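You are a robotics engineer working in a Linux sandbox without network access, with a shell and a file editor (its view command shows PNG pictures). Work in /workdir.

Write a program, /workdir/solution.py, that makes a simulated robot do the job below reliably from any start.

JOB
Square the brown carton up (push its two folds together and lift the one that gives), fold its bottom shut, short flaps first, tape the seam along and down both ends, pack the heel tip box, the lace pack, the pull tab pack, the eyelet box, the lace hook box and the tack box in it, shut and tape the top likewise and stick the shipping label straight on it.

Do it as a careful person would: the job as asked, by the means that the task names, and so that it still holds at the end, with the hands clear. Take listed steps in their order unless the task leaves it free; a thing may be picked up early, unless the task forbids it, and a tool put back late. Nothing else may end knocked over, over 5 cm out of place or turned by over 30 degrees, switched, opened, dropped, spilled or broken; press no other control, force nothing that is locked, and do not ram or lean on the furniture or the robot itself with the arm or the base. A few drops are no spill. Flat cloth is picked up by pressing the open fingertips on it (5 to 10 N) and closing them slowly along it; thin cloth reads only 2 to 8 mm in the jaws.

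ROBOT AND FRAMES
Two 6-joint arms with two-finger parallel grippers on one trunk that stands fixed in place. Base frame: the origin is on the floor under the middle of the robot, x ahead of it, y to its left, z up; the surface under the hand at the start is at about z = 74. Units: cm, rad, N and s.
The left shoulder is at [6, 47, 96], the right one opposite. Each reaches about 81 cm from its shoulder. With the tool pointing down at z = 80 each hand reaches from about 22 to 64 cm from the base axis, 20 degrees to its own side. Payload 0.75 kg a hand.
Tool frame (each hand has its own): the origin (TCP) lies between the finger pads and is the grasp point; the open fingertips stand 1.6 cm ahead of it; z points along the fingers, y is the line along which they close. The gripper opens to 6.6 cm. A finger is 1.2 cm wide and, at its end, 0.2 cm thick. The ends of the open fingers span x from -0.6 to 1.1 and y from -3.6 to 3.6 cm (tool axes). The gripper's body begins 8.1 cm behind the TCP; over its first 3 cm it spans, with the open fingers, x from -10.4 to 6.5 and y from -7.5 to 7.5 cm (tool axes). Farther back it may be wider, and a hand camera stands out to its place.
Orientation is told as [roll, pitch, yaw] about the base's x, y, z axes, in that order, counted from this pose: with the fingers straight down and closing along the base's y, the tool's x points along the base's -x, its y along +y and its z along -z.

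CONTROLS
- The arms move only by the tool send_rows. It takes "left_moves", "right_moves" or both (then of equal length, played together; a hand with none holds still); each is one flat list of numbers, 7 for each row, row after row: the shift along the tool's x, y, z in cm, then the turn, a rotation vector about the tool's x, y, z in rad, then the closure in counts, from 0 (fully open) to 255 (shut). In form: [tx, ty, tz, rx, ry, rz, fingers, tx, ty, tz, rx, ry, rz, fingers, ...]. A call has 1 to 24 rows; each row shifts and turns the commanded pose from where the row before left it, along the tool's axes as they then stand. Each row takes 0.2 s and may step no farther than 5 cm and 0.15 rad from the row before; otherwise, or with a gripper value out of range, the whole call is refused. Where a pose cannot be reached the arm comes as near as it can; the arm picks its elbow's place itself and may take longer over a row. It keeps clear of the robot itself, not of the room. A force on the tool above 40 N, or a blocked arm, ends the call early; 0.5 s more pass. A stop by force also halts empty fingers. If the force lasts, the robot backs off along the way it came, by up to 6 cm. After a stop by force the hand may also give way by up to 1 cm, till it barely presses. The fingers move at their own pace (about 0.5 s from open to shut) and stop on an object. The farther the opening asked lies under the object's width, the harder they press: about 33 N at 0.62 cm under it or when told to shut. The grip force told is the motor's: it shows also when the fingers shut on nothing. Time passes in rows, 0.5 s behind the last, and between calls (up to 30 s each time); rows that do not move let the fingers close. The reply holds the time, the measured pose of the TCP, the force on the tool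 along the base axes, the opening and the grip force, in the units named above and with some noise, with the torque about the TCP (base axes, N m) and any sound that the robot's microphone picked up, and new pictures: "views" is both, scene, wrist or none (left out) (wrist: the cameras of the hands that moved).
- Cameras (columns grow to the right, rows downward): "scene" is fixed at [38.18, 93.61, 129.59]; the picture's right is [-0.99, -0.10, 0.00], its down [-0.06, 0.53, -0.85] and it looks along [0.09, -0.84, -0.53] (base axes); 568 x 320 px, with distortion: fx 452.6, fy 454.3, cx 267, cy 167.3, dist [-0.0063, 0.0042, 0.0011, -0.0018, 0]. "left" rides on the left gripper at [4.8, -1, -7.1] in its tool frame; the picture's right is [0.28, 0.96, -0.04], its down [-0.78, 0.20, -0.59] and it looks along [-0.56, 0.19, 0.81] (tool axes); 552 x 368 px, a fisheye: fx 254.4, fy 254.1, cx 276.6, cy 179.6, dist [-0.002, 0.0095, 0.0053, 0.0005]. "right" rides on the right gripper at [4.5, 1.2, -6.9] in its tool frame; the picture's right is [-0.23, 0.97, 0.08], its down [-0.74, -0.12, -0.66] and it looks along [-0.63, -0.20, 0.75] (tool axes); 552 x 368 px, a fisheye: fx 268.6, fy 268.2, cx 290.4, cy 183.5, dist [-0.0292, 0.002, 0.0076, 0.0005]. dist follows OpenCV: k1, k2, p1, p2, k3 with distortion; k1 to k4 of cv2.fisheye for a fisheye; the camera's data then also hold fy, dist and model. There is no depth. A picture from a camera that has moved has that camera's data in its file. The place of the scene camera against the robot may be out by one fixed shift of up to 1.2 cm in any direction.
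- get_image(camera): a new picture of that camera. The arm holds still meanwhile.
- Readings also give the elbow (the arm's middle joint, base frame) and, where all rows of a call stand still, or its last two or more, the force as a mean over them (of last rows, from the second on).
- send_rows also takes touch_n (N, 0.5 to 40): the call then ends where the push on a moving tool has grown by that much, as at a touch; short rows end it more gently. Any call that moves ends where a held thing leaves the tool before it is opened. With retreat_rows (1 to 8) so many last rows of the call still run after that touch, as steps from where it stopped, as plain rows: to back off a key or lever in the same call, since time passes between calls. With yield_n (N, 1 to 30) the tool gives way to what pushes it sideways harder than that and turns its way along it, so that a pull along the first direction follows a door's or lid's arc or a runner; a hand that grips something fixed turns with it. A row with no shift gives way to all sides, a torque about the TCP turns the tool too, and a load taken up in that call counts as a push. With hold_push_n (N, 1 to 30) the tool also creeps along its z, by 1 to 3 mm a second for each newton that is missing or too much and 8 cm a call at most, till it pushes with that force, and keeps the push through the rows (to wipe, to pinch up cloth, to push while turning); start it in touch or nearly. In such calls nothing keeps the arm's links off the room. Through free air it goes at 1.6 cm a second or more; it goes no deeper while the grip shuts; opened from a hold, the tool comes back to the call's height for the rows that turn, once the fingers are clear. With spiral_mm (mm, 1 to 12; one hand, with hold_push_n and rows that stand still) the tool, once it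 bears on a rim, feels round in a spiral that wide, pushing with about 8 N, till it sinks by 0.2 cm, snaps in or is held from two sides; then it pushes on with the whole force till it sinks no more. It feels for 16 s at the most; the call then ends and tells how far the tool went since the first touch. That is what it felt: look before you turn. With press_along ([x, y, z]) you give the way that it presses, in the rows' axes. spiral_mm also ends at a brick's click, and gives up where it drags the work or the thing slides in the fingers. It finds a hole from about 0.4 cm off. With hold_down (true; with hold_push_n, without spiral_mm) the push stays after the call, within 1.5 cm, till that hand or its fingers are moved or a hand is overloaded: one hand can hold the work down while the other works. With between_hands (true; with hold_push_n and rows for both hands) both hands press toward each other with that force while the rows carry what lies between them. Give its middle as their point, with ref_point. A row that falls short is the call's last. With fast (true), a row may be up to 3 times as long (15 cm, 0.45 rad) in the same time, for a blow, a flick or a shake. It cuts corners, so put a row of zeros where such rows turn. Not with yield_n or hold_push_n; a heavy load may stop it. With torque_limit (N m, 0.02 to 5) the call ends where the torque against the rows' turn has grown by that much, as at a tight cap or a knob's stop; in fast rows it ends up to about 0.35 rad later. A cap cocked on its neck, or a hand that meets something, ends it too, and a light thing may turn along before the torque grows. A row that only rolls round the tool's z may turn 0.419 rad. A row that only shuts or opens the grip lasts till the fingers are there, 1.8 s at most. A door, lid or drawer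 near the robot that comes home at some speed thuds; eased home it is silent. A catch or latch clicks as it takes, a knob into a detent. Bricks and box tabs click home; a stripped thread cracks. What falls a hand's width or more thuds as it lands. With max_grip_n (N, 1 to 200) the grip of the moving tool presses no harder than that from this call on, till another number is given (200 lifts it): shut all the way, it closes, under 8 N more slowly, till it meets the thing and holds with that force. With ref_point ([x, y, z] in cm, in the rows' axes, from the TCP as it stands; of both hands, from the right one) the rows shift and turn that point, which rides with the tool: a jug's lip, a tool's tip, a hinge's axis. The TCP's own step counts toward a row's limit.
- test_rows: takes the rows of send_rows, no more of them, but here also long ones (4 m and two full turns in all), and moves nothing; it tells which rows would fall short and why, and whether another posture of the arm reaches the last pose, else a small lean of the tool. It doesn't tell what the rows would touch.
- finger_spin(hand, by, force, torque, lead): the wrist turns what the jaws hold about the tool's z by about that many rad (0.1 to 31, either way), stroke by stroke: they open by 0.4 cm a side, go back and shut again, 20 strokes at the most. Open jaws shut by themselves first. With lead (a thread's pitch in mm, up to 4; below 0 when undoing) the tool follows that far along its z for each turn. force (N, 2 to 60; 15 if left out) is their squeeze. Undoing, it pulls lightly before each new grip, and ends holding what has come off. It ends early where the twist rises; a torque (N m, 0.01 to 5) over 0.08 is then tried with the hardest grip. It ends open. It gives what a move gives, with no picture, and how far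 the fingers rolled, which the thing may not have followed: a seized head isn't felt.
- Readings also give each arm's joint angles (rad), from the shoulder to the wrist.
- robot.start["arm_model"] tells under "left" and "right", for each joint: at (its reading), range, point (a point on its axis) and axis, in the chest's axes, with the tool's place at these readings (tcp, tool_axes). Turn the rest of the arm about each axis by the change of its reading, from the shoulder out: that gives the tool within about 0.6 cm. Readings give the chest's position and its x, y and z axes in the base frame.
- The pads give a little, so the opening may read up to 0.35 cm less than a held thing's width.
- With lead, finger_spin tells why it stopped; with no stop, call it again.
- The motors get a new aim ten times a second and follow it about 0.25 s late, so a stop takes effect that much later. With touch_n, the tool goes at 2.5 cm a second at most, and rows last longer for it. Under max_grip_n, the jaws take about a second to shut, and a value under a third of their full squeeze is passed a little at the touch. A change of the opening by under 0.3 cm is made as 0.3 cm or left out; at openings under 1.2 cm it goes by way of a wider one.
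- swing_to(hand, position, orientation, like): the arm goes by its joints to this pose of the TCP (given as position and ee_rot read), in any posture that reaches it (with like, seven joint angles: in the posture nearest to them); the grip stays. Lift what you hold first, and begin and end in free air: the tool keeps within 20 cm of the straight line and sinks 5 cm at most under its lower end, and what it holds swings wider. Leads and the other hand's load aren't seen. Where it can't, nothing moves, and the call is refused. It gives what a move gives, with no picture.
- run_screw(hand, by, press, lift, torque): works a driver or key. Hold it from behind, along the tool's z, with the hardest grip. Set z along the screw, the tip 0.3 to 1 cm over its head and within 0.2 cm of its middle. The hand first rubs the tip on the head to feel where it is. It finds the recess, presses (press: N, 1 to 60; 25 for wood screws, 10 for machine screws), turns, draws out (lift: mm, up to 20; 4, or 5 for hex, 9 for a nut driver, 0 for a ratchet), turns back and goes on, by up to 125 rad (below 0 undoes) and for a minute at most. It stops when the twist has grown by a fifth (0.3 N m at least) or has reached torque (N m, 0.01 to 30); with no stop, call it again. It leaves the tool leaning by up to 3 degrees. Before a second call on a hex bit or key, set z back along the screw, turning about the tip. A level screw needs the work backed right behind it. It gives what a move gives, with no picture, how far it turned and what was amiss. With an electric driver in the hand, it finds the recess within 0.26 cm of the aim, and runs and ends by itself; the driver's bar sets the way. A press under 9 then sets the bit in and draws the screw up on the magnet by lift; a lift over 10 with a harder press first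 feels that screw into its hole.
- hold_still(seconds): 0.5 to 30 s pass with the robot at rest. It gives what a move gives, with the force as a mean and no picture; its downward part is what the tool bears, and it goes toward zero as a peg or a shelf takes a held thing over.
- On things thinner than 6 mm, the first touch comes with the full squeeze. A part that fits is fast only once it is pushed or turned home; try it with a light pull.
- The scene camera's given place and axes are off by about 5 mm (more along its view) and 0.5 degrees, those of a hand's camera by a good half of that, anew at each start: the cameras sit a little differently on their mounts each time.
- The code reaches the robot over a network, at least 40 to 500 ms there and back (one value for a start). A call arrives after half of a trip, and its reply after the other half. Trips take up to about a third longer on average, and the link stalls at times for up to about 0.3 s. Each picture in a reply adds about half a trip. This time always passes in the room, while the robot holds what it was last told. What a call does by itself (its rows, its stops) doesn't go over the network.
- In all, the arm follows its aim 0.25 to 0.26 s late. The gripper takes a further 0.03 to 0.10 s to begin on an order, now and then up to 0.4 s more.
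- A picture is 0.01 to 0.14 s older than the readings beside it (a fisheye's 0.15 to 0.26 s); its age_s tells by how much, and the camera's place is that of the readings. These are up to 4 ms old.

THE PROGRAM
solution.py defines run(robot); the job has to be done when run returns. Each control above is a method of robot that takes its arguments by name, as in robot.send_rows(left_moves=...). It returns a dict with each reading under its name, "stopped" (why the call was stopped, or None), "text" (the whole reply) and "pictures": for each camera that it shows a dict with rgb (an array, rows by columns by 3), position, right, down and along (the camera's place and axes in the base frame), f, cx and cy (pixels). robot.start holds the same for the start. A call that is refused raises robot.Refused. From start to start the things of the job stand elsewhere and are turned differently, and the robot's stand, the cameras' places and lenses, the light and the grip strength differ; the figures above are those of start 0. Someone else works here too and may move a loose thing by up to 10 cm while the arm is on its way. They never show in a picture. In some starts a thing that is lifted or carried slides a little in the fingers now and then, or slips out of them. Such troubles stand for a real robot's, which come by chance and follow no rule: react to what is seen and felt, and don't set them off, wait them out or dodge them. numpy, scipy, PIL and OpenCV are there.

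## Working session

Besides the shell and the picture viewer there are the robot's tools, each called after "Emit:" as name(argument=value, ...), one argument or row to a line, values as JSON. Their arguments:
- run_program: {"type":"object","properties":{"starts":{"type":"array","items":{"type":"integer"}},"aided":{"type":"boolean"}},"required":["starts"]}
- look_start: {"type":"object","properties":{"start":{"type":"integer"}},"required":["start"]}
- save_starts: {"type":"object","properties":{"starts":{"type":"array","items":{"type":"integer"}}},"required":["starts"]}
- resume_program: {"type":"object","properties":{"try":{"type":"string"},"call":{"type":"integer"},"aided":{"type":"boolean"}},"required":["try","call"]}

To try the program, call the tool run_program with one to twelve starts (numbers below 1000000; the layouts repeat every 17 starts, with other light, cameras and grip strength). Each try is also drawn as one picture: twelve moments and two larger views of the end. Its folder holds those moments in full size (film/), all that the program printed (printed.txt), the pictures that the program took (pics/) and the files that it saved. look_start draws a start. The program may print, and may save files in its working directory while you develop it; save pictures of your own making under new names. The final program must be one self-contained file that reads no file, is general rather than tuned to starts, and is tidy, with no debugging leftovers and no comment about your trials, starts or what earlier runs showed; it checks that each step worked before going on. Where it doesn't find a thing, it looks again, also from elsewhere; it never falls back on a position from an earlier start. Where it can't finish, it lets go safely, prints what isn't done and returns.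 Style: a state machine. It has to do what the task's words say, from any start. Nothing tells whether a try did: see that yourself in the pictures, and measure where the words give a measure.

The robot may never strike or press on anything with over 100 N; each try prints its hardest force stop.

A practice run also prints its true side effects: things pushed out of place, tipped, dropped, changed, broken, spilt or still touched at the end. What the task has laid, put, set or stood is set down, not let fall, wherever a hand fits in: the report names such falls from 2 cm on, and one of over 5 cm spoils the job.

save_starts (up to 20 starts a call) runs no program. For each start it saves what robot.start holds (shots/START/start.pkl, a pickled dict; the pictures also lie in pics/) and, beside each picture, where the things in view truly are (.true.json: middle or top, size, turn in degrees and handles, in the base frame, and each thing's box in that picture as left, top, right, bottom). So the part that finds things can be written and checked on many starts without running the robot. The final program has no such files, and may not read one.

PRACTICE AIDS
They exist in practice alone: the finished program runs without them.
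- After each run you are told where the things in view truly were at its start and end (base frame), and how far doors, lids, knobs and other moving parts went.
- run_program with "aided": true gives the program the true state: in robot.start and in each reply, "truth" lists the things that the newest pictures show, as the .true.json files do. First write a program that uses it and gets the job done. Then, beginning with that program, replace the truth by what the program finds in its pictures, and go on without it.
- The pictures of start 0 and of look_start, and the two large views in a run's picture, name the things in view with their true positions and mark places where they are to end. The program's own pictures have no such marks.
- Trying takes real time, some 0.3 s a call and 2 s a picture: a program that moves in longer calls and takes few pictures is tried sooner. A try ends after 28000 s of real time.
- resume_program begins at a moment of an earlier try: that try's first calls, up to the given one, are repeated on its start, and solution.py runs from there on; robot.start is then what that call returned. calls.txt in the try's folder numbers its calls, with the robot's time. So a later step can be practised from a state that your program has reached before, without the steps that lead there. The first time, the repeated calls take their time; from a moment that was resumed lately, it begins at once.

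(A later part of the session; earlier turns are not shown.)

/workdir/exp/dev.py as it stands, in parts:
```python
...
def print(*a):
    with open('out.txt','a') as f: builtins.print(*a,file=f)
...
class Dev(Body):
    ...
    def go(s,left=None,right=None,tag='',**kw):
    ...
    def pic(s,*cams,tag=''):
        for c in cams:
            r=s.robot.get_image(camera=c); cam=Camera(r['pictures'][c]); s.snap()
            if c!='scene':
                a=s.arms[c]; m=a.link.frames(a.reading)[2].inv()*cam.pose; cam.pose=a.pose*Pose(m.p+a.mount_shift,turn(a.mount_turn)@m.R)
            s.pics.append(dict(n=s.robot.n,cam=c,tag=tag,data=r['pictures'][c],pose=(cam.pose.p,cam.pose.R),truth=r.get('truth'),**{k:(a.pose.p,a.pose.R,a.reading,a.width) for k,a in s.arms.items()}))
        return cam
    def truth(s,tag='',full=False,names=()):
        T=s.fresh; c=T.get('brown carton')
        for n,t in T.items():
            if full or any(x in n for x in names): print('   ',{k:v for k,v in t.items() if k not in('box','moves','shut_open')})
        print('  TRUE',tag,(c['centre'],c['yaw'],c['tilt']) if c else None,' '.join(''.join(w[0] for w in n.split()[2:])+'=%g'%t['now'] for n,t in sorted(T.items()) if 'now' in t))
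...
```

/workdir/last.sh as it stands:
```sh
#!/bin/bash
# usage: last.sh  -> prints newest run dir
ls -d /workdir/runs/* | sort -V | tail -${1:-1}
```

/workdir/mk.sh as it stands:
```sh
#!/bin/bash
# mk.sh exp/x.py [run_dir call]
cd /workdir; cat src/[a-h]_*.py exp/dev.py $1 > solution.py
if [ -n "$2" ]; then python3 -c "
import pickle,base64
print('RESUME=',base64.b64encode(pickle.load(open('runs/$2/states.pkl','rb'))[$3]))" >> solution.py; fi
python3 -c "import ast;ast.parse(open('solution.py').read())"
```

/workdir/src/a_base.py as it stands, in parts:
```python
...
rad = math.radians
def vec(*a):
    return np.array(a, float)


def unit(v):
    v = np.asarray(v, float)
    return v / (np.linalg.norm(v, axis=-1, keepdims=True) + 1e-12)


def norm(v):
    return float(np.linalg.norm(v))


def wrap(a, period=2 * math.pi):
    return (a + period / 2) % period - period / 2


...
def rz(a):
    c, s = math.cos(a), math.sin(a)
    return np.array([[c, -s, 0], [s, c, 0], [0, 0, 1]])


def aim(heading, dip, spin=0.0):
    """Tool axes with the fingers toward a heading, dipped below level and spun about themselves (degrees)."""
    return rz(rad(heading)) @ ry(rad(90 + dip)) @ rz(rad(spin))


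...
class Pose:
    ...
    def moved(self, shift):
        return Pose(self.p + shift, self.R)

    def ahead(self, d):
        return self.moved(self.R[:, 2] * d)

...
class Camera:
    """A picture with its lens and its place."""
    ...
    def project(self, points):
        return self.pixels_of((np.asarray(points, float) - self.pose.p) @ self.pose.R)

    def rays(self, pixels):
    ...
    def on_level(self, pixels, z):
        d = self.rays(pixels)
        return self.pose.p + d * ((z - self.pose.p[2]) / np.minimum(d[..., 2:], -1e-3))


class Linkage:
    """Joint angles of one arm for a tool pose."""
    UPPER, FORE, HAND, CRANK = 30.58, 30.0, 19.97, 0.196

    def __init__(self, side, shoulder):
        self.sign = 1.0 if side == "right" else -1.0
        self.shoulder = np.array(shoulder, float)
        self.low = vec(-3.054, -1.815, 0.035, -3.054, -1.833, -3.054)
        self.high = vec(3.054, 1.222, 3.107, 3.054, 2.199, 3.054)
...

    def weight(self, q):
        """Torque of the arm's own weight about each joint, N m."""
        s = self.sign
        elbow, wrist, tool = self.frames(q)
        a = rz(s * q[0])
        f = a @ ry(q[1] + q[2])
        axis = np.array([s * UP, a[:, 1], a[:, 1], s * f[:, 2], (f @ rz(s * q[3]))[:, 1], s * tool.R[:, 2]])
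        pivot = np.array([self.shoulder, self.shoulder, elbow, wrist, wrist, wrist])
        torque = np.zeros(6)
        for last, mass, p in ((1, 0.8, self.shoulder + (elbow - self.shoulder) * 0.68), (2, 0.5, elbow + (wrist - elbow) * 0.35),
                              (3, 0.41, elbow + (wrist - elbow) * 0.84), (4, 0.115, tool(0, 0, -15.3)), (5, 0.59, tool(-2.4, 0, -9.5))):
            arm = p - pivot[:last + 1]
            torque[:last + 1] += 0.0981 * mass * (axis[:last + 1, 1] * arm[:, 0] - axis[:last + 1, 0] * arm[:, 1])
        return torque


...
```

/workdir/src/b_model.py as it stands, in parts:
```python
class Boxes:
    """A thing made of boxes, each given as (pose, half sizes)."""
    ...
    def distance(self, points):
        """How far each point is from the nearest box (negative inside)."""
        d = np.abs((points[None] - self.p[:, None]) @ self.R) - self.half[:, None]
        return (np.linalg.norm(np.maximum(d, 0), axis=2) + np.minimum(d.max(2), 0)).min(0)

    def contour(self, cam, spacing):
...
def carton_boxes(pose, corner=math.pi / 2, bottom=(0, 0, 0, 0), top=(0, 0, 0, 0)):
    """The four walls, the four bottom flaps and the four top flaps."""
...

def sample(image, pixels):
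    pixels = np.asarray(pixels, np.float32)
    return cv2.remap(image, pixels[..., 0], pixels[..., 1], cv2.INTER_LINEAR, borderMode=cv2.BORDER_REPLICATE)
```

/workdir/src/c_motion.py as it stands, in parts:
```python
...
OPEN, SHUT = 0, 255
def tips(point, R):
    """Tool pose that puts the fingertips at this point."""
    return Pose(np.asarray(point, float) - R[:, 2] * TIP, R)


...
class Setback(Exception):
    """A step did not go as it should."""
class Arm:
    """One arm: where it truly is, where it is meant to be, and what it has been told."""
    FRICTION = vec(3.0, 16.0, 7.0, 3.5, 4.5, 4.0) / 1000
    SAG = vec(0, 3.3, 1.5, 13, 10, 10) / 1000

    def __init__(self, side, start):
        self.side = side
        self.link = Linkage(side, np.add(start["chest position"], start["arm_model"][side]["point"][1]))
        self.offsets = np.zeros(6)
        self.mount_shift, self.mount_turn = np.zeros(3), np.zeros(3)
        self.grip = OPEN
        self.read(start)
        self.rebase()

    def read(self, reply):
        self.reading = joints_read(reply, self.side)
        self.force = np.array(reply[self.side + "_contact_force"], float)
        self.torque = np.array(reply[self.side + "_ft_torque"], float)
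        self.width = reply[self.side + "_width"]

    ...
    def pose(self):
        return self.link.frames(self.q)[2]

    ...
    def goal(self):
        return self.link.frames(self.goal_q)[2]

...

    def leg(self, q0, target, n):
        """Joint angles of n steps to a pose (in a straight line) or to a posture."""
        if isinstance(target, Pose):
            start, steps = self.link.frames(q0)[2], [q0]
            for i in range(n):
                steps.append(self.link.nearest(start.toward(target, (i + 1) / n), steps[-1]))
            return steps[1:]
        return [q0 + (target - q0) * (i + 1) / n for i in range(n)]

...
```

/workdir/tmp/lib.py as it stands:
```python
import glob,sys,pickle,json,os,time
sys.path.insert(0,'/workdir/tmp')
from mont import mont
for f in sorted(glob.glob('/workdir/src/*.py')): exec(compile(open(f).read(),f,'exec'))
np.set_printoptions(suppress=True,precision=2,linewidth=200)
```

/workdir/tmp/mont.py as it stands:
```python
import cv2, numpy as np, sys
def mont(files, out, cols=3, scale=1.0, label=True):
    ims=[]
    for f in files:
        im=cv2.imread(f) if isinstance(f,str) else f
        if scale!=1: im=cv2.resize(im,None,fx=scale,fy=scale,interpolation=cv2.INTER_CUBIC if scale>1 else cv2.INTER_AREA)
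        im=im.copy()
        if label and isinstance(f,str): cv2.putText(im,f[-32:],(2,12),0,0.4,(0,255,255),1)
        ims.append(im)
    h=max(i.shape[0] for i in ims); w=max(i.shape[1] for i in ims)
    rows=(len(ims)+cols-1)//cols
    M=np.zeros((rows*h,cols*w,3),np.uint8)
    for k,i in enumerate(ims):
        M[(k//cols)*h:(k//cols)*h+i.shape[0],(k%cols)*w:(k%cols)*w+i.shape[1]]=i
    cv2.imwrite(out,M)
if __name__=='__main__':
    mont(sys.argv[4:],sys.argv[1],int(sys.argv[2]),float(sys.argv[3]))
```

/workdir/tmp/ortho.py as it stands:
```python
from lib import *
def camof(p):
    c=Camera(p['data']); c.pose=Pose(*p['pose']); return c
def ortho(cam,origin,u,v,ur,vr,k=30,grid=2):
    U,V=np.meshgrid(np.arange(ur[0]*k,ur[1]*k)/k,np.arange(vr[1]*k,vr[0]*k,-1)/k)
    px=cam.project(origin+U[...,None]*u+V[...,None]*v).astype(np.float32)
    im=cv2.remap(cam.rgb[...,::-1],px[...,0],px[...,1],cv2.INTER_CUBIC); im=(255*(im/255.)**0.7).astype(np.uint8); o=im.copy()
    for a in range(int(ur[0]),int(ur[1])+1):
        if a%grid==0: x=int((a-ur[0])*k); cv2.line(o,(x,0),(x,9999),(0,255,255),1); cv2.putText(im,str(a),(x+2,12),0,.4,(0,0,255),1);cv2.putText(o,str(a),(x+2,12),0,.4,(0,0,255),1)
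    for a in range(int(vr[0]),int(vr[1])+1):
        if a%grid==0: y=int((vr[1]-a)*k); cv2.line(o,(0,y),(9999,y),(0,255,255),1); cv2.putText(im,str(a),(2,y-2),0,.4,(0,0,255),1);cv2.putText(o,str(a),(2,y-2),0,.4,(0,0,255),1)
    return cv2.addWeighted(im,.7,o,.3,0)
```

View /workdir/tmp/m.png

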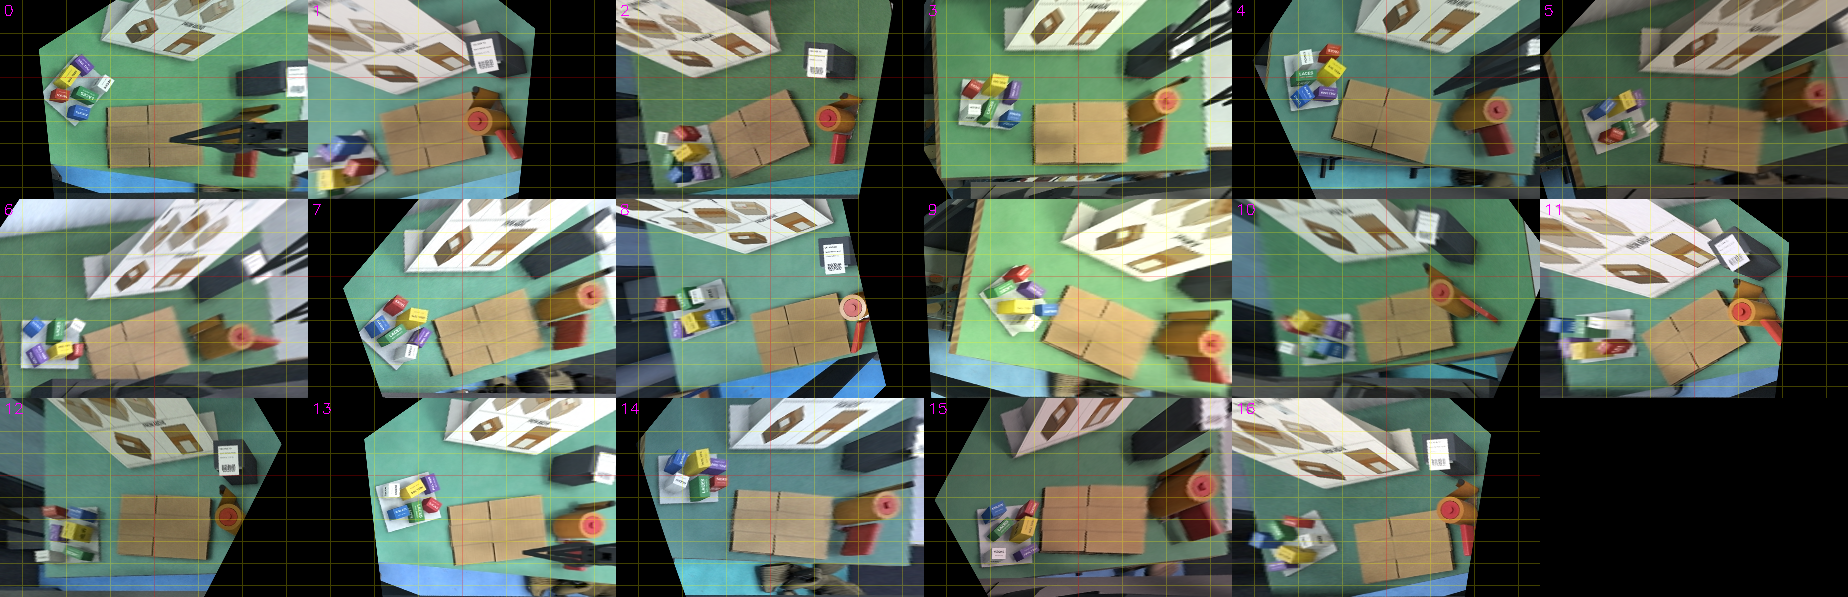

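```bash
cd /workdir && cat > exp/e9.py <<'EOF'
def main(d):
    C=Pose(*d.v['C']); yaw=-88
    def at(a,r=16.6): return tips(C(10.6+r*math.cos(rad(a)),0,0.4+r*math.sin(rad(a))),aim(yaw+180,np.interp(a,[100,120],[35,60]),0))
    d.go(right=at(100,16.4))
    d.go(left=[d.left.goal.ahead(-6),d.left.goal.ahead(-6).moved((0,14,18))],tag='away')
    d.pic('scene'); d.truth()
    for a in (110,120,130,140):
        d.go(right=at(a),tag='lift%d'%a,pace=1)
        d.pic('scene'); d.truth()
    d.go(right=[at(120,17),at(100,17.5),at(80,18),at(60,19),at(50,24)],pace=1,tag='back')
    d.pic('scene'); d.truth()
    d.robot.hold_still(seconds=5)
    d.pic('scene'); d.truth()
EOF
./mk.sh exp/e9.py 015_start0 28
```

```text
(no output)
```

Emit:
resume_program(
  try="015_start0",
  call=28,
  aided=true,
)

```text
start 0: the program ran to its end; ended at 53 s after 16 calls; force stops 0; side effects: none; picture: runs/019_start0/film.png
truly, at the start (base frame, cm): brown carton middle [41.6, 9.6, 74.2], turned -88.0 degrees; heel tip box middle [66.9, 41.7, 76.5], turned 143.0 degrees; brown carton inside top [37.1, 9.5, 82.9], turned -88.0 degrees; lace pack middle [59.4, 33.4, 75.9], turned 64.0 degrees; pull tab pack middle [72.6, 34.2, 75.8], turned 44.0 degrees; eyelet box middle [52.0, 36.4, 76.2], turned 74.0 degrees; lace hook box middle [63.9, 26.4, 76.2], turned 145.0 degrees; tack box middle [59.4, 44.3, 76.1], turned 78.0 degrees; shipping label middle [62.0, -42.8, 81.6], turned -89.0 degrees; brown carton back bottom flap middle [32.7, -7.7, 75.2], turned to 0.0 degrees (shut 90.0, open 0.0); brown carton front bottom flap middle [32.2, 9.3, 74.2], turned to 0.0 degrees (shut 90.0, open 0.0); brown carton left bottom flap middle [32.5, 12.8, 74.9],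 turned to 0.0 degrees (shut 90.0, open 0.0); brown carton back wall middle [42.1, -7.4, 75.2], turned to 178.0 degrees (shut 90.0, open 0.0); brown carton left wall middle [41.5, 13.1, 74.9], turned to 2.0 degrees (shut 90.0, open 0.0); brown carton back top flap middle [51.5, -7.1, 75.2], turned to 0.0 degrees (shut 90.0, open 0.0); brown carton front top flap middle [51.0, 9.9, 74.2], turned to 0.0 degrees (shut 90.0, open 0.0)
truly, at the end (base frame, cm): brown carton middle [42.9, 12.9, 74.2], turned -88.0 degrees; heel tip box middle [66.9, 41.7, 76.5], turned 143.0 degrees; brown carton inside top [38.4, 12.7, 82.9], turned -88.0 degrees; lace pack middle [59.4, 33.4, 75.9], turned 64.0 degrees; pull tab pack middle [72.6, 34.2, 75.8], turned 44.0 degrees; eyelet box middle [52.0, 36.4, 76.2], turned 74.0 degrees; lace hook box middle [63.9, 26.4, 76.2], turned 145.0 degrees; tack box middle [59.4, 44.3, 76.1], turned 78.0 degrees; shipping label middle [62.0, -42.8, 81.6], turned -89.0 degrees; brown carton right wall middle [43.4, -1.4, 82.6], turned to 75.5 degrees (shut 90.0, open 0.0); brown carton right bottom flap middle [34.4, -1.8, 82.6], turned to 0.0 degrees (shut 90.0, open 0.0); brown carton right top flap middle [52.4, -1.1, 82.6], turned to 0.1 degrees (shut 90.0, open 0.0); red tape gun middle [39.4, -33.4, 76.9], turned -7.0 degrees; brown carton left wall middle [42.5, 22.9, 82.7], turned to 75.5 degrees (shut 90.0, open 0.0); brown carton left bottom flap middle [33.5, 22.6, 82.7], turned to 0.0 degrees (shut 90.0, open 0.0); brown carton back wall middle [43.0, 8.6, 91.0], turned to 104.5 degrees (shut 90.0, open 0.0)
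truly, parts that move: brown carton back bottom flap turns from 90 (shut) to 0 (open) degrees: 0 at the start, 0 to 0 on the way, 0 at the end; brown carton front bottom flap turns from 90 (shut) to 0 (open) degrees: 0 at the start, 0 to 0.3 on the way, 0.3 at the end; brown carton left bottom flap turns from 90 (shut) to 0 (open) degrees: 0 at the start, 0 to 0 on the way, 0 at the end; brown carton back wall turns from 90 (shut) to 0 (open) degrees: 178 at the start, 45 to 178 on the way, 104.5 at the end; brown carton left wall turns from 90 (shut) to 0 (open) degrees: 2 at the start, 2 to 103.1 on the way, 75.5 at the end; brown carton back top flap turns from 90 (shut) to 0 (open) degrees: 0 at the start, 0 to 0 on the way, 0 at the end; brown carton front top flap turns from 90 (shut) to 0 (open) degrees: 0 at the start, 0 to 0 on the way, 0 at the end; brown carton right wall turns from 90 (shut) to 0 (open) degrees: 44.3 at the start, 44.3 to 135 on the way, 75.5 at the end
```

```bash
cd /workdir && cat $(./last.sh)/out.txt | cut -c1-330; R=$(./last.sh)/pics; python3 tmp/mont.py tmp/m.png 3 0.8 $(ls $R/*.png | head -6)
```

```text
#30 away l tip[41.5 41.5 96.5] e[-0.22  0.47  0.36] er[-0.2 -0.   0.7] F[ 2. -1. -9.] w0.0
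  TRUE  ([42.7, 11.8, 74.2], -88.0, 0) bbf=0 btf=0 bw=81.1 lw=98.9 rbf=0 rtf=0.1 rw=98.9
#32 lift110 r tip[42.7  4.6 90.7] e[ 0.23 -0.07  0.58] er[ 0.7 -0.1 -0.1] F[-13. -14.   1.] w6.6
  TRUE  ([42.7, 11.8, 74.2], -88.0, 0) bbf=0 btf=0 bw=72.2 fbf=0.3 rbf=0 rtf=0.1 rw=107.8
#34 lift120 r tip[42.6  7.4 89.6] e[0.22 0.02 0.68] er[ 0.7 -0.1 -0.3] F[-17. -20.  -2.] w6.6
  TRUE  ([42.7, 12.0, 74.2], -88.0, 0) bbf=0 btf=0 bw=62.7 fbf=0.3 rbf=0 rtf=0.1 rw=117.3
#36 lift130 r tip[42.4  9.7 88.1] e[ 0.09 -0.02  0.88] er[ 0.6 -0.3 -0.2] F[-18. -22.  -0.] w6.6
  TRUE  ([42.7, 12.0, 74.2], -88.0, 0) bbf=0 btf=0 bw=53.5 fbf=0.3 rbf=0 rtf=0.1 rw=126.5
   WARN reach right lift140 60.9
#38 lift140 r tip[42.2 11.7 86.3] e[0.11 0.13 1.13] er[ 1.  -0.5 -0. ] F[ -7. -10.   4.] w6.6 SLACK[ 0.92  1.25  0.2   0.34  1.3  -0.71]
  TRUE  ([42.7, 12.4, 74.2], -89.0, 0) bbf=0 btf=0 bw=45 fbf=0.3 rbf=0 rtf=0.1 rw=135
#41 back r tip[ 43.3 -16.3  92.8] e[ 0.07  0.08 -0.09] er[-0.2 -0.1 -0.3] F[13.  6. -5.] w6.6
  TRUE  ([42.9, 12.9, 74.2], -88.0, 0) bw=104.5 lbf=0 lw=75.5 rbf=0 rtf=0.1 rw=75.5
  TRUE  ([42.9, 12.9, 74.2], -88.0, 0) bw=104.5 lbf=0 lw=75.5 rbf=0 rtf=0.1 rw=75.5
```

View /workdir/tmp/m.png

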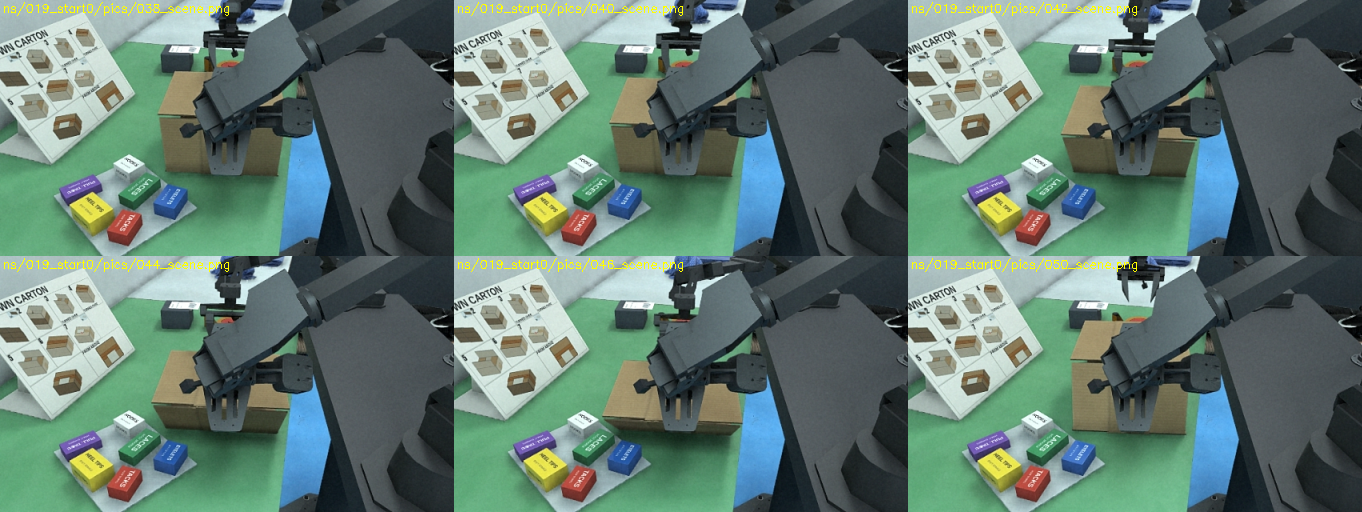

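```bash
cd /workdir/tmp; cat > o3.py <<'EOF'
from ortho import *
P=pickle.load(open('../runs/018_start0/pics.pkl','rb')); Q=pickle.load(open('../runs/017_start0/pics.pkl','rb'))
R=[p for p in Q if p['cam']=='right']
obs=[(camof(P[5]),(507,78)),(camof(P[6]),(511,7)),(camof(R[3]),(38,172)),(camof(R[4]),(628-568,548-368))]
A=[];b=[]
for c,px in obs:
    d=c.rays(px); print(c.pose.p,d,c.on_level(px,83.3)); n=unit(vec(-d[1],d[0])); A.append(n); b.append(n@c.pose.p[:2])
x=np.linalg.lstsq(np.array(A),np.array(b),rcond=None)[0]; print(x,[ (c.pose.p+c.rays(px)*norm(x-c.pose.p[:2])/norm(c.rays(px)[:2]))[2] for c,px in obs])
ims=[]
S=[Camera(pickle.load(open(f'../shots/{n}/start.pkl','rb'))['pictures']['scene']) for n in (0,4,11,3)]
for c in [camof(P[5]),camof(R[4])]+S:
    im=c.rgb[...,::-1].copy()
    for x,col in ((16,(255,0,0)),(20,(0,255,0)),(24,(0,0,255))):
        for p in c.project([(x,y,83.3) for y in range(-60,61,5)]): cv2.circle(im,tuple(int(v) for v in p),1,col,-1)
    ims.append(cv2.resize(im,(552,340)))
cv2.imwrite('m.png',np.vstack([np.hstack(ims[:3]),np.hstack(ims[3:])]))
EOF
python3 o3.py
```

```text
[ 30.64 -32.61  87.46] [-0.84  0.54 -0.05] [-35.46   9.34  83.3 ]
[ 30.68 -18.87  84.53] [-0.93  0.35  0.05] [-1121.42   414.99   143.18]
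[ 43.92 -26.94 101.13] [-0.88  0.41 -0.24] [-20.47   2.83  83.3 ]
[ 30.19 -27.01  91.25] [-0.84  0.47 -0.27] [  5.97 -13.28  83.3 ]
[-22.7    2.34] [np.float64(84.0721093914281), np.float64(87.26854355642541), np.float64(82.8403302337867), np.float64(73.98271179648117)]
```

View /workdir/tmp/m.png

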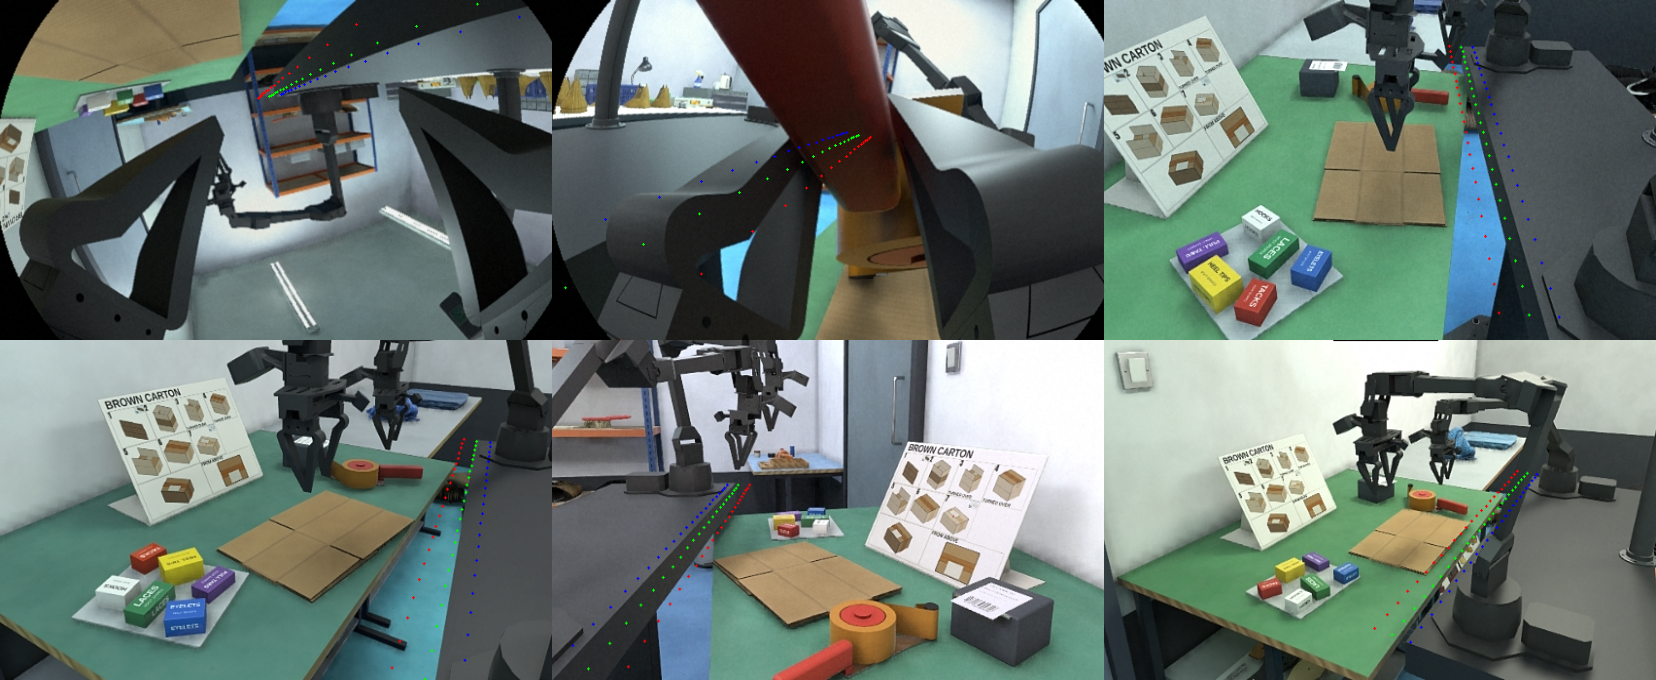

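```bash
cd /workdir && python3 - <<'EOF'
s=open('src/a_base.py').read()
a=s.index('class Linkage:'); b=s.index('    def weight(self, q):')
new='''def spins(angles, axis):
    """Turns about the y (1) or z (2) axis, one for each angle."""
    c, s = np.cos(angles), np.sin(angles)
    i, j = (axis + 1) % 3, (axis + 2) % 3
    R = np.zeros(np.shape(angles) + (3, 3))
    R[..., axis, axis], R[..., i, i], R[..., j, j], R[..., i, j], R[..., j, i] = 1, c, c, -s, s
    return R


class Linkage:
    """Joint angles of one arm for tool poses, and the other way round."""
    UPPER, FORE, HAND, CRANK = 30.58, 30.0, 19.97, 0.196
    LOW = vec(-3.054, -1.815, 0.035, -3.054, -1.833, -3.054)
    HIGH = vec(3.054, 1.222, 3.107, 3.054, 2.199, 3.054)

    def __init__(self, side, shoulder):
        self.sign = 1.0 if side == "right" else -1.0
        self.shoulder = np.array(shoulder, float)

    def stretch(self, pose):
        return norm(pose.ahead(-self.HAND).p - self.shoulder)

    def solve(self, p, R):
        """Both postures (wrist bent one way or the other) for each of the poses."""
        w = p - self.HAND * R[..., 2] - self.shoulder
        d = np.clip(np.linalg.norm(w, axis=-1), 1, self.UPPER + self.FORE - 1e-6)
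        az = np.arctan2(w[..., 1], w[..., 0])
        line = np.arctan2(np.hypot(w[..., 0], w[..., 1]), w[..., 2])
        upper = line - np.arccos((self.UPPER ** 2 + d * d - self.FORE ** 2) / (2 * self.UPPER * d))
        fore = line + np.arccos((self.FORE ** 2 + d * d - self.UPPER ** 2) / (2 * self.FORE * d))
        m = np.swapaxes(spins(az, 2) @ spins(fore, 1), -1, -2) @ R
        bend = np.arccos(np.clip(m[..., 2, 2], -1, 1))
        roll, spin = np.arctan2(m[..., 1, 2], m[..., 0, 2]), np.arctan2(m[..., 2, 1], -m[..., 2, 0])
        s, lift = self.sign, upper - self.CRANK
        return np.array([np.stack([s * az, lift, fore - lift, s * wrap(roll + flip), way * bend, s * wrap(spin + flip)], -1)
                         for way, flip in ((1, 0), (-1, math.pi))])

    def sweep(self, q):
        """Elbow, wrist and tool axes for each of the postures."""
        s = self.sign
        a = spins(s * q[..., 0], 2)
        elbow = self.shoulder + (a @ spins(q[..., 1] + self.CRANK, 1))[..., 2] * self.UPPER
        f = a @ spins(q[..., 1] + q[..., 2], 1)
        return elbow, elbow + f[..., 2] * self.FORE, f @ spins(s * q[..., 3], 2) @ spins(q[..., 4], 1) @ spins(s * q[..., 5], 2)

    def postures(self, pose):
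        return self.solve(pose.p, pose.R)

    def frames(self, q):
        elbow, wrist, R = self.sweep(q)
        return elbow, wrist, Pose(wrist + R[:, 2] * self.HAND, R)

    def nearest(self, pose, q):
        """The posture for this pose that follows on from q."""
        return min(q + wrap(self.postures(pose) - q), key=lambda c: np.abs(c - q).sum())

    def slack(self, q):
        """How far the nearest joint is from its stop; the stretched elbow counts as one."""
        return np.minimum(np.minimum(q - self.LOW, self.HIGH - q).min(-1), (q[..., 2] - self.CRANK - 0.25) / 2)

'''
s=s[:a]+new+s[b:]
open('src/a_base.py','w').write(s)

s=open('src/b_model.py').read()
s=s.replace('''        d = np.abs((points[None] - self.p[:, None]) @ self.R) - self.half[:, None]
        return (np.linalg.norm(np.maximum(d, 0), axis=2) + np.minimum(d.max(2), 0)).min(0)
''','''        flat = np.ascontiguousarray(points.reshape(-1, 3).T, np.float32)
        best = np.full(flat.shape[1], 99, np.float32)
        for p, R, half in zip(self.p, self.R, self.half):
            d = np.abs(np.float32(R.T) @ flat - np.float32(R.T @ p)[:, None]) - np.float32(half)[:, None]
            best = np.minimum(best, np.sqrt((np.maximum(d, 0) ** 2).sum(0)) + np.minimum(d.max(0), 0))
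        return best.reshape(points.shape[:-1])
''')
s=s.replace('''def sample(image''','''ROLLER, ROLL = 1.2, 5.3
ROLL_AXLE, HANDLE = vec(-10.5, 5.95, 0), vec(-23.3, 3.3, 0)
GUN_BALLS = np.array([(0, 0, w, 1.25) for w in (-1.6, 0, 1.6)] + [(-1.7, 1.7, w, 1.2) for w in (-1.6, 0, 1.6)] + [(-4.6, 2.7, 0, 2.8)]
                     + [(*(ROLL_AXLE + rz(a)[:, 0] * 2.8), 2.9) for a in np.arange(6) * math.pi / 3]
                     + [(*(HANDLE + (u, 0, 0)), 1.8) for u in (-4.8, -2.4, 0, 2.4, 4.8)])


def gun_parts(pose):
    """The tape gun. Its frame sits in the roller: x toward the nose, y to the blade's side, z along the axle."""
    parts = [(Pose(HANDLE), (6.2, 1.1, 1.7)), (Pose((-3.3, 2.6, 0), rz(-0.7)), (5.4, 1.6, 2.7))]
    parts += [(Pose(ROLL_AXLE, rz(a)), (4.9, 2.2, 2.9)) for a in np.arange(4) * math.pi / 4]
    return [(pose * p, half) for p, half in parts]


FINGER_BALLS = np.array([(-0.2, 0.1, 1.25, 0.4), (0.3, 0.1, 1.25, 0.4), (0, 0.45, 0.3, 0.75), (-0.6, 0.75, -1.1, 0.8),
                         (0.3, 0.75, -1.1, 0.8), (-1.0, 1.1, -2.6, 1.05), (0.4, 1.1, -2.6, 1.05), (-1.7, 1.4, -4.5, 1.2),
                         (0.7, 1.4, -4.5, 1.2), (-2.6, 1.7, -6.8, 1.35), (0.8, 1.7, -6.8, 1.35)])
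FINGER_ENDS = 14


def hand_balls(side, width):
    """Balls (x, y, z, radius) that fill a gripper, the fingertips first."""
    eye = 1.3 if side == "right" else -1.3
    balls = [(x, s * (y + width / 2), z, r) for x, y, z, r in FINGER_BALLS for s in (-1, 1)]
    balls += [(x, y, -9.4, 1.75) for x in (-1.1, 0.4) for y in np.linspace(-6.3, 6.3, 6)]
    return np.array(balls + [(5.2, eye, -8.4, 1.45), (3.2, eye, -8.8, 0.9), (-8.6, 0, -11.7, 3.1), (-5, 0, -12.3, 1.7),
                             (-1.3, 0, -12.3, 3.1)])


def sample(image''')
open('src/b_model.py','w').write(s)

s=open('src/c_motion.py').read()
s=s.replace('''        self.grip = OPEN
''','''        self.grip = OPEN
        self.load, self.load_up = np.zeros((0, 4)), None
''')
s=s.replace('''    def leg(self, q0, target, n):''','''    def balls(self, q, width=None):
        """Middles and radii of the balls of hand, load and links, for each of the postures."""
        elbow, wrist, R = self.link.sweep(np.asarray(q))
        own = np.vstack([hand_balls(self.side, self.width if width is None else width), self.load, (-0.7, 0, -16, 3.8)])
        hand = wrist[..., None, :] + (own[:, :3] + (0, 0, Linkage.HAND)) @ np.swapaxes(R, -1, -2)
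        links = [wrist + (elbow - wrist) * s for s in np.linspace(0, 1, 7)]
        links += [elbow + (self.link.shoulder - elbow) * s for s in (0.2, 0.4, 0.6)]
        return np.concatenate([hand, np.stack(links, -2)], -2), np.r_[own[:, 3], self.LINK_RADII]

    def leg(self, q0, target, n):''')
s=s.replace('''    SAG = vec(0, 3.3, 1.5, 13, 10, 10) / 1000
''','''    SAG = vec(0, 3.3, 1.5, 13, 10, 10) / 1000
    LINK_RADII = (4.2, 4.0, 3.5, 3.5, 3.0, 3.0, 4.5, 4.5, 3.5, 3.5)
''')
open('src/c_motion.py','w').write(s)
EOF
cat > src/d_plan.py <<'EOF'


FRAME = [(Pose((-10, 0, 63.3)), (30, 62, 20)), (Pose((6, 47, 88)), (7, 7, 10)), (Pose((6, -47, 88)), (7, 7, 10))]


def ball_gaps(a, ra, b, rb):
    """Least gap between two sets of balls."""
    d = (a ** 2).sum(-1)[..., None] + (b ** 2).sum(-1)[..., None, :] - 2 * a @ np.swapaxes(b, -1, -2)
    return (np.sqrt(np.maximum(d, 0)) - ra[:, None] - rb).min((-1, -2))


class Space:
    """What one arm has to keep clear of: things, the work (which its finger ends and load may touch) and the other arm."""
    LEVER = vec(55, 55, 45, 22, 24, 12)

    def __init__(self, arm, things, work=(), other=None, width=None):
        self.arm, self.other, self.width = arm, other, width
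        self.things, self.work = Boxes(list(things) + FRAME), Boxes(work)

    def clearance(self, q):
        c, r = self.arm.balls(q, self.width)
        links = len(Arm.LINK_RADII)
        free = (self.things.distance(c) - r).min(-1)
        body = np.r_[FINGER_ENDS:len(r) - links - 1 - len(self.arm.load), len(r) - links - 1:len(r)]
        free = np.minimum(free, (self.work.distance(c[..., body, :]) - r[body]).min(-1))
        free = np.minimum(free, ball_gaps(c[..., :-links - 1, :], r[:-links - 1], c[..., 2 - links:, :], r[2 - links:]))
        if self.other is not None:
            free = np.minimum(free, ball_gaps(c, r, *self.other) - 0.5)
        if self.arm.load_up is not None:
            free = np.minimum(free, 12 + 40 * (self.arm.link.sweep(q)[2] @ self.arm.load_up)[..., 2])
        return free

    def rate(self, ways, bias=0.0, margin=2.0):
        """Cost of each way (equally long lists of poses) in its better posture, and the joint angles along it."""
        link = self.arm.link
        q = link.solve(np.array([[a.p for a in way] for way in ways]), np.array([[a.R for a in way] for way in ways]))
        q = np.unwrap(q, axis=2)
        slack = link.slack(q - self.arm.offsets).min(-1)
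        bend = np.abs(q[..., 4]).min(-1)
        jump = np.abs(np.diff(q[..., 3], axis=2, prepend=q[..., :1, 3])).max(-1)
        cost = bias + 30 * np.maximum(0.25 - slack, 0) ** 2 + 15 * np.maximum(0.5 - bend, 0) ** 2
        cost = cost + 0.03 * np.abs(q[:, :, 0] - self.arm.goal_q).sum(-1) + 0.1 * (q[:, :, 0, 4] < 0)
        cost[(slack < 0.03) | (bend < 0.17) | (jump > 1.3)] = np.inf
        usable = np.isfinite(cost)
        if usable.any():
            free = self.clearance(q[usable]).min(-1)
            cost[usable] += 4 * (np.maximum(margin - free, 0) / margin) ** 2 + 20 * np.maximum(-free, 0)
        best, each = cost.argmin(0), np.arange(len(ways))
        return cost[best, each], q[best, each]

    def choose(self, ways, bias=0.0, margin=2.0, limit=10.0):
        """The number of the best way and the joint angles along it."""
        cost, q = self.rate(ways, np.asarray(bias), margin)
        best = int(cost.argmin())
        self.cost = cost[best]
        if self.cost > limit:
            raise Setback("the %s hand has no room to work" % self.arm.side)
        return best, q[best]

    def route(self, start, end, margin=2.0):
        """Postures that lead from start to end through free air."""
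        ends = self.clearance(np.array([start, end]))
        span = lambda a, b: np.linalg.norm((a - b) * self.LEVER, axis=-1)

        def reached(a, b):
            line = np.linspace(a, b, int(span(a, b) / 1.2) + 2)
            need = np.minimum(ends[0] + 0.04 * span(line, start), ends[1] + 0.04 * span(line, end)) - 0.15
            blocked = np.flatnonzero(self.clearance(line) < np.minimum(need, margin))
            return (line[max(blocked[0] - 2, 0)], False) if len(blocked) else (b, True)

        def branch(tree, i):
            return [] if i < 0 else branch(tree, tree[1][i]) + [tree[0][i]]

        def grow(tree, toward):
            i = int(span(np.array(tree[0]), toward).argmin())
            q, whole = reached(tree[0][i], toward)
            tree[0].append(q)
            tree[1].append(i)
            return q, whole

        if reached(start, end)[1]:
            return [end]
        chance = np.random.default_rng(0)
        low = np.maximum(Linkage.LOW + 0.2, (-0.9, -1.2, 0.7, -3, -1.6, -3))
        high = np.minimum(Linkage.HIGH - 0.2, (1.7, 1.0, 2.7, 3, 1.9, 3))
        trees, found = (([start], [-1]), ([end], [-1])), []
        for n in range(900):
            spread = vec(0.4, 0.4, 0.4, 0.6, 0.6, 0.8) * min(0.5 + n / 60, 2.5)
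            toward = start + (end - start) * chance.uniform(0, 1) + spread * (chance.normal(size=6) - (0, 0.7, 0.2, 0, 0, 0))
            if grow(trees[1 - n % 2], grow(trees[n % 2], np.clip(toward, low, high))[0])[1]:
                path = branch(trees[0], len(trees[0][0]) - 1) + branch(trees[1], len(trees[1][0]) - 1)[-2::-1]
                found.append(self.shorten(path, lambda a, b: reached(a, b)[1]))
            if len(found) >= 4 or (found and n > 100):
                return min(found, key=lambda path: span(np.array(path[1:]), np.array(path[:-1])).sum())[1:]
        raise Setback("the %s arm finds no free way" % self.arm.side)

    @staticmethod
    def shorten(path, open_between):
        for _ in range(3):
            i = 1
            while i < len(path) - 1:
                if open_between(path[i - 1], path[i + 1]):
                    del path[i]
                    continue
                nearer = 0.7 * path[i] + 0.15 * (path[i - 1] + path[i + 1])
                if open_between(path[i - 1], nearer) and open_between(nearer, path[i + 1]):
                    path[i] = nearer
                i += 1
        return path
EOF
cd tmp; cat > t1.py <<'EOF'
from lib import *
S=pickle.load(open('../shots/0/start.pkl','rb'))
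a=Arm('right',S); b=Arm('left',S)
print(a.pose, a.link.postures(a.pose))
C=carton_boxes(Pose((45,0,87.7),rz(2.7)))
sp=Space(a,C.parts+[(Pose((60,0,64)),(60,90,10))],other=b.balls(b.q))
t=time.time()
ways=[[tips((45+x,-15,82),aim(h,d,s)) for x in range(6)] for h in range(0,120,15) for d in range(20,91,10) for s in (-90,0,90)]
i,q=sp.choose(ways); print(len(ways),i,q[0],sp.cost,time.time()-t)
i,q2=sp.choose([[tips((28,10,88),aim(70,70))]])
t=time.time(); print(np.array(sp.route(q[0],q2[0])),time.time()-t)
EOF
python3 t1.py
```

```text
[ 28.95  -1.58 101.06] z[-0.01 -0.01 -1.  ] x[-1.   -0.    0.01] [[ 1.1   0.57  0.89  0.    1.69  1.1 ]
 [ 1.1   0.57  0.89 -3.14 -1.69 -2.04]]
192 127 [ 0.43  0.5   1.97  1.55  0.63 -2.2 ] 0.2317494193581111 0.1375737190246582Traceback (most recent call last):
  File "/workdir/tmp/t1.py", line 10, in <module>
    i,q2=sp.choose([[tips((28,10,88),aim(70,70))]])
         ~~~~~~~~~^^^^^^^^^^^^^^^^^^^^^^^^^^^^^^^^^
  File "/workdir/src/d_plan.py", line 57, in choose
    raise Setback("the %s hand has no room to work" % self.arm.side)
lib.Setback: the right hand has no room to work
```

```bash
cd /workdir && sed -i 's/tips((28,10,88),aim(70,70))/tips((30,14,88),aim(70,45))/' tmp/t1.py && (cd tmp; python3 t1.py; sed -i 's/tips((30,14,88),aim(70,45))/tips((27,0,86),aim(70,75))/' t1.py;  python3 t1.py) 2>&1 | tail -12
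```

```text
    raise Setback("the %s hand has no room to work" % self.arm.side)
lib.Setback: the right hand has no room to work
[ 28.95  -1.58 101.06] z[-0.01 -0.01 -1.  ] x[-1.   -0.    0.01] [[ 1.1   0.57  0.89  0.    1.69  1.1 ]
 [ 1.1   0.57  0.89 -3.14 -1.69 -2.04]]
192 127 [ 0.43  0.5   1.97  1.55  0.63 -2.2 ] 0.2317494193581111 0.05892515182495117
Traceback (most recent call last):
  File "/workdir/tmp/t1.py", line 10, in <module>
    i,q2=sp.choose([[tips((27,0,86),aim(70,75))]])
         ~~~~~~~~~^^^^^^^^^^^^^^^^^^^^^^^^^^^^^^^^
  File "/workdir/src/d_plan.py", line 57, in choose
    raise Setback("the %s hand has no room to work" % self.arm.side)
lib.Setback: the right hand has no room to work
```

```bash
cd /workdir/tmp; cat > t1.py <<'EOF'
from lib import *
S=pickle.load(open('../shots/0/start.pkl','rb'))
a=Arm('right',S); b=Arm('left',S)
C=carton_boxes(Pose((50,0,87.7),rz(2.7)))
sp=Space(a,C.parts+[(Pose((60,0,64)),(60,90,10))],other=b.balls(b.q))
q=a.link.postures(tips((28,5,82),aim(70,65)))[0]
c,r=a.balls(q); print(sp.clearance(q),(sp.things.distance(c)-r).min(), ball_gaps(c[:-11],r[:-11],c[-8:],r[-8:]))
i,q1=sp.choose([[tips((62,-17,80),aim(30,50))]])
t=time.time(); print(q1[0],np.array(sp.route(q1[0],q)),time.time()-t)
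EOF
python3 t1.py
```

```text
1.265674114227295 1.265674114227295 10.8073437868281
[ 0.48  0.76  1.42  0.1   0.27 -0.13] [[ 0.43  0.45  1.63  0.09  0.82 -0.56]
 [ 0.69  0.22  1.62  0.22  1.26 -0.75]
 [ 1.04  0.28  1.54  0.39  1.14 -0.34]
 [ 1.15  0.52  1.54  0.18  0.69 -0.24]
 [ 1.16  0.6   1.53  0.05  0.58 -0.09]] 0.27153873443603516
```

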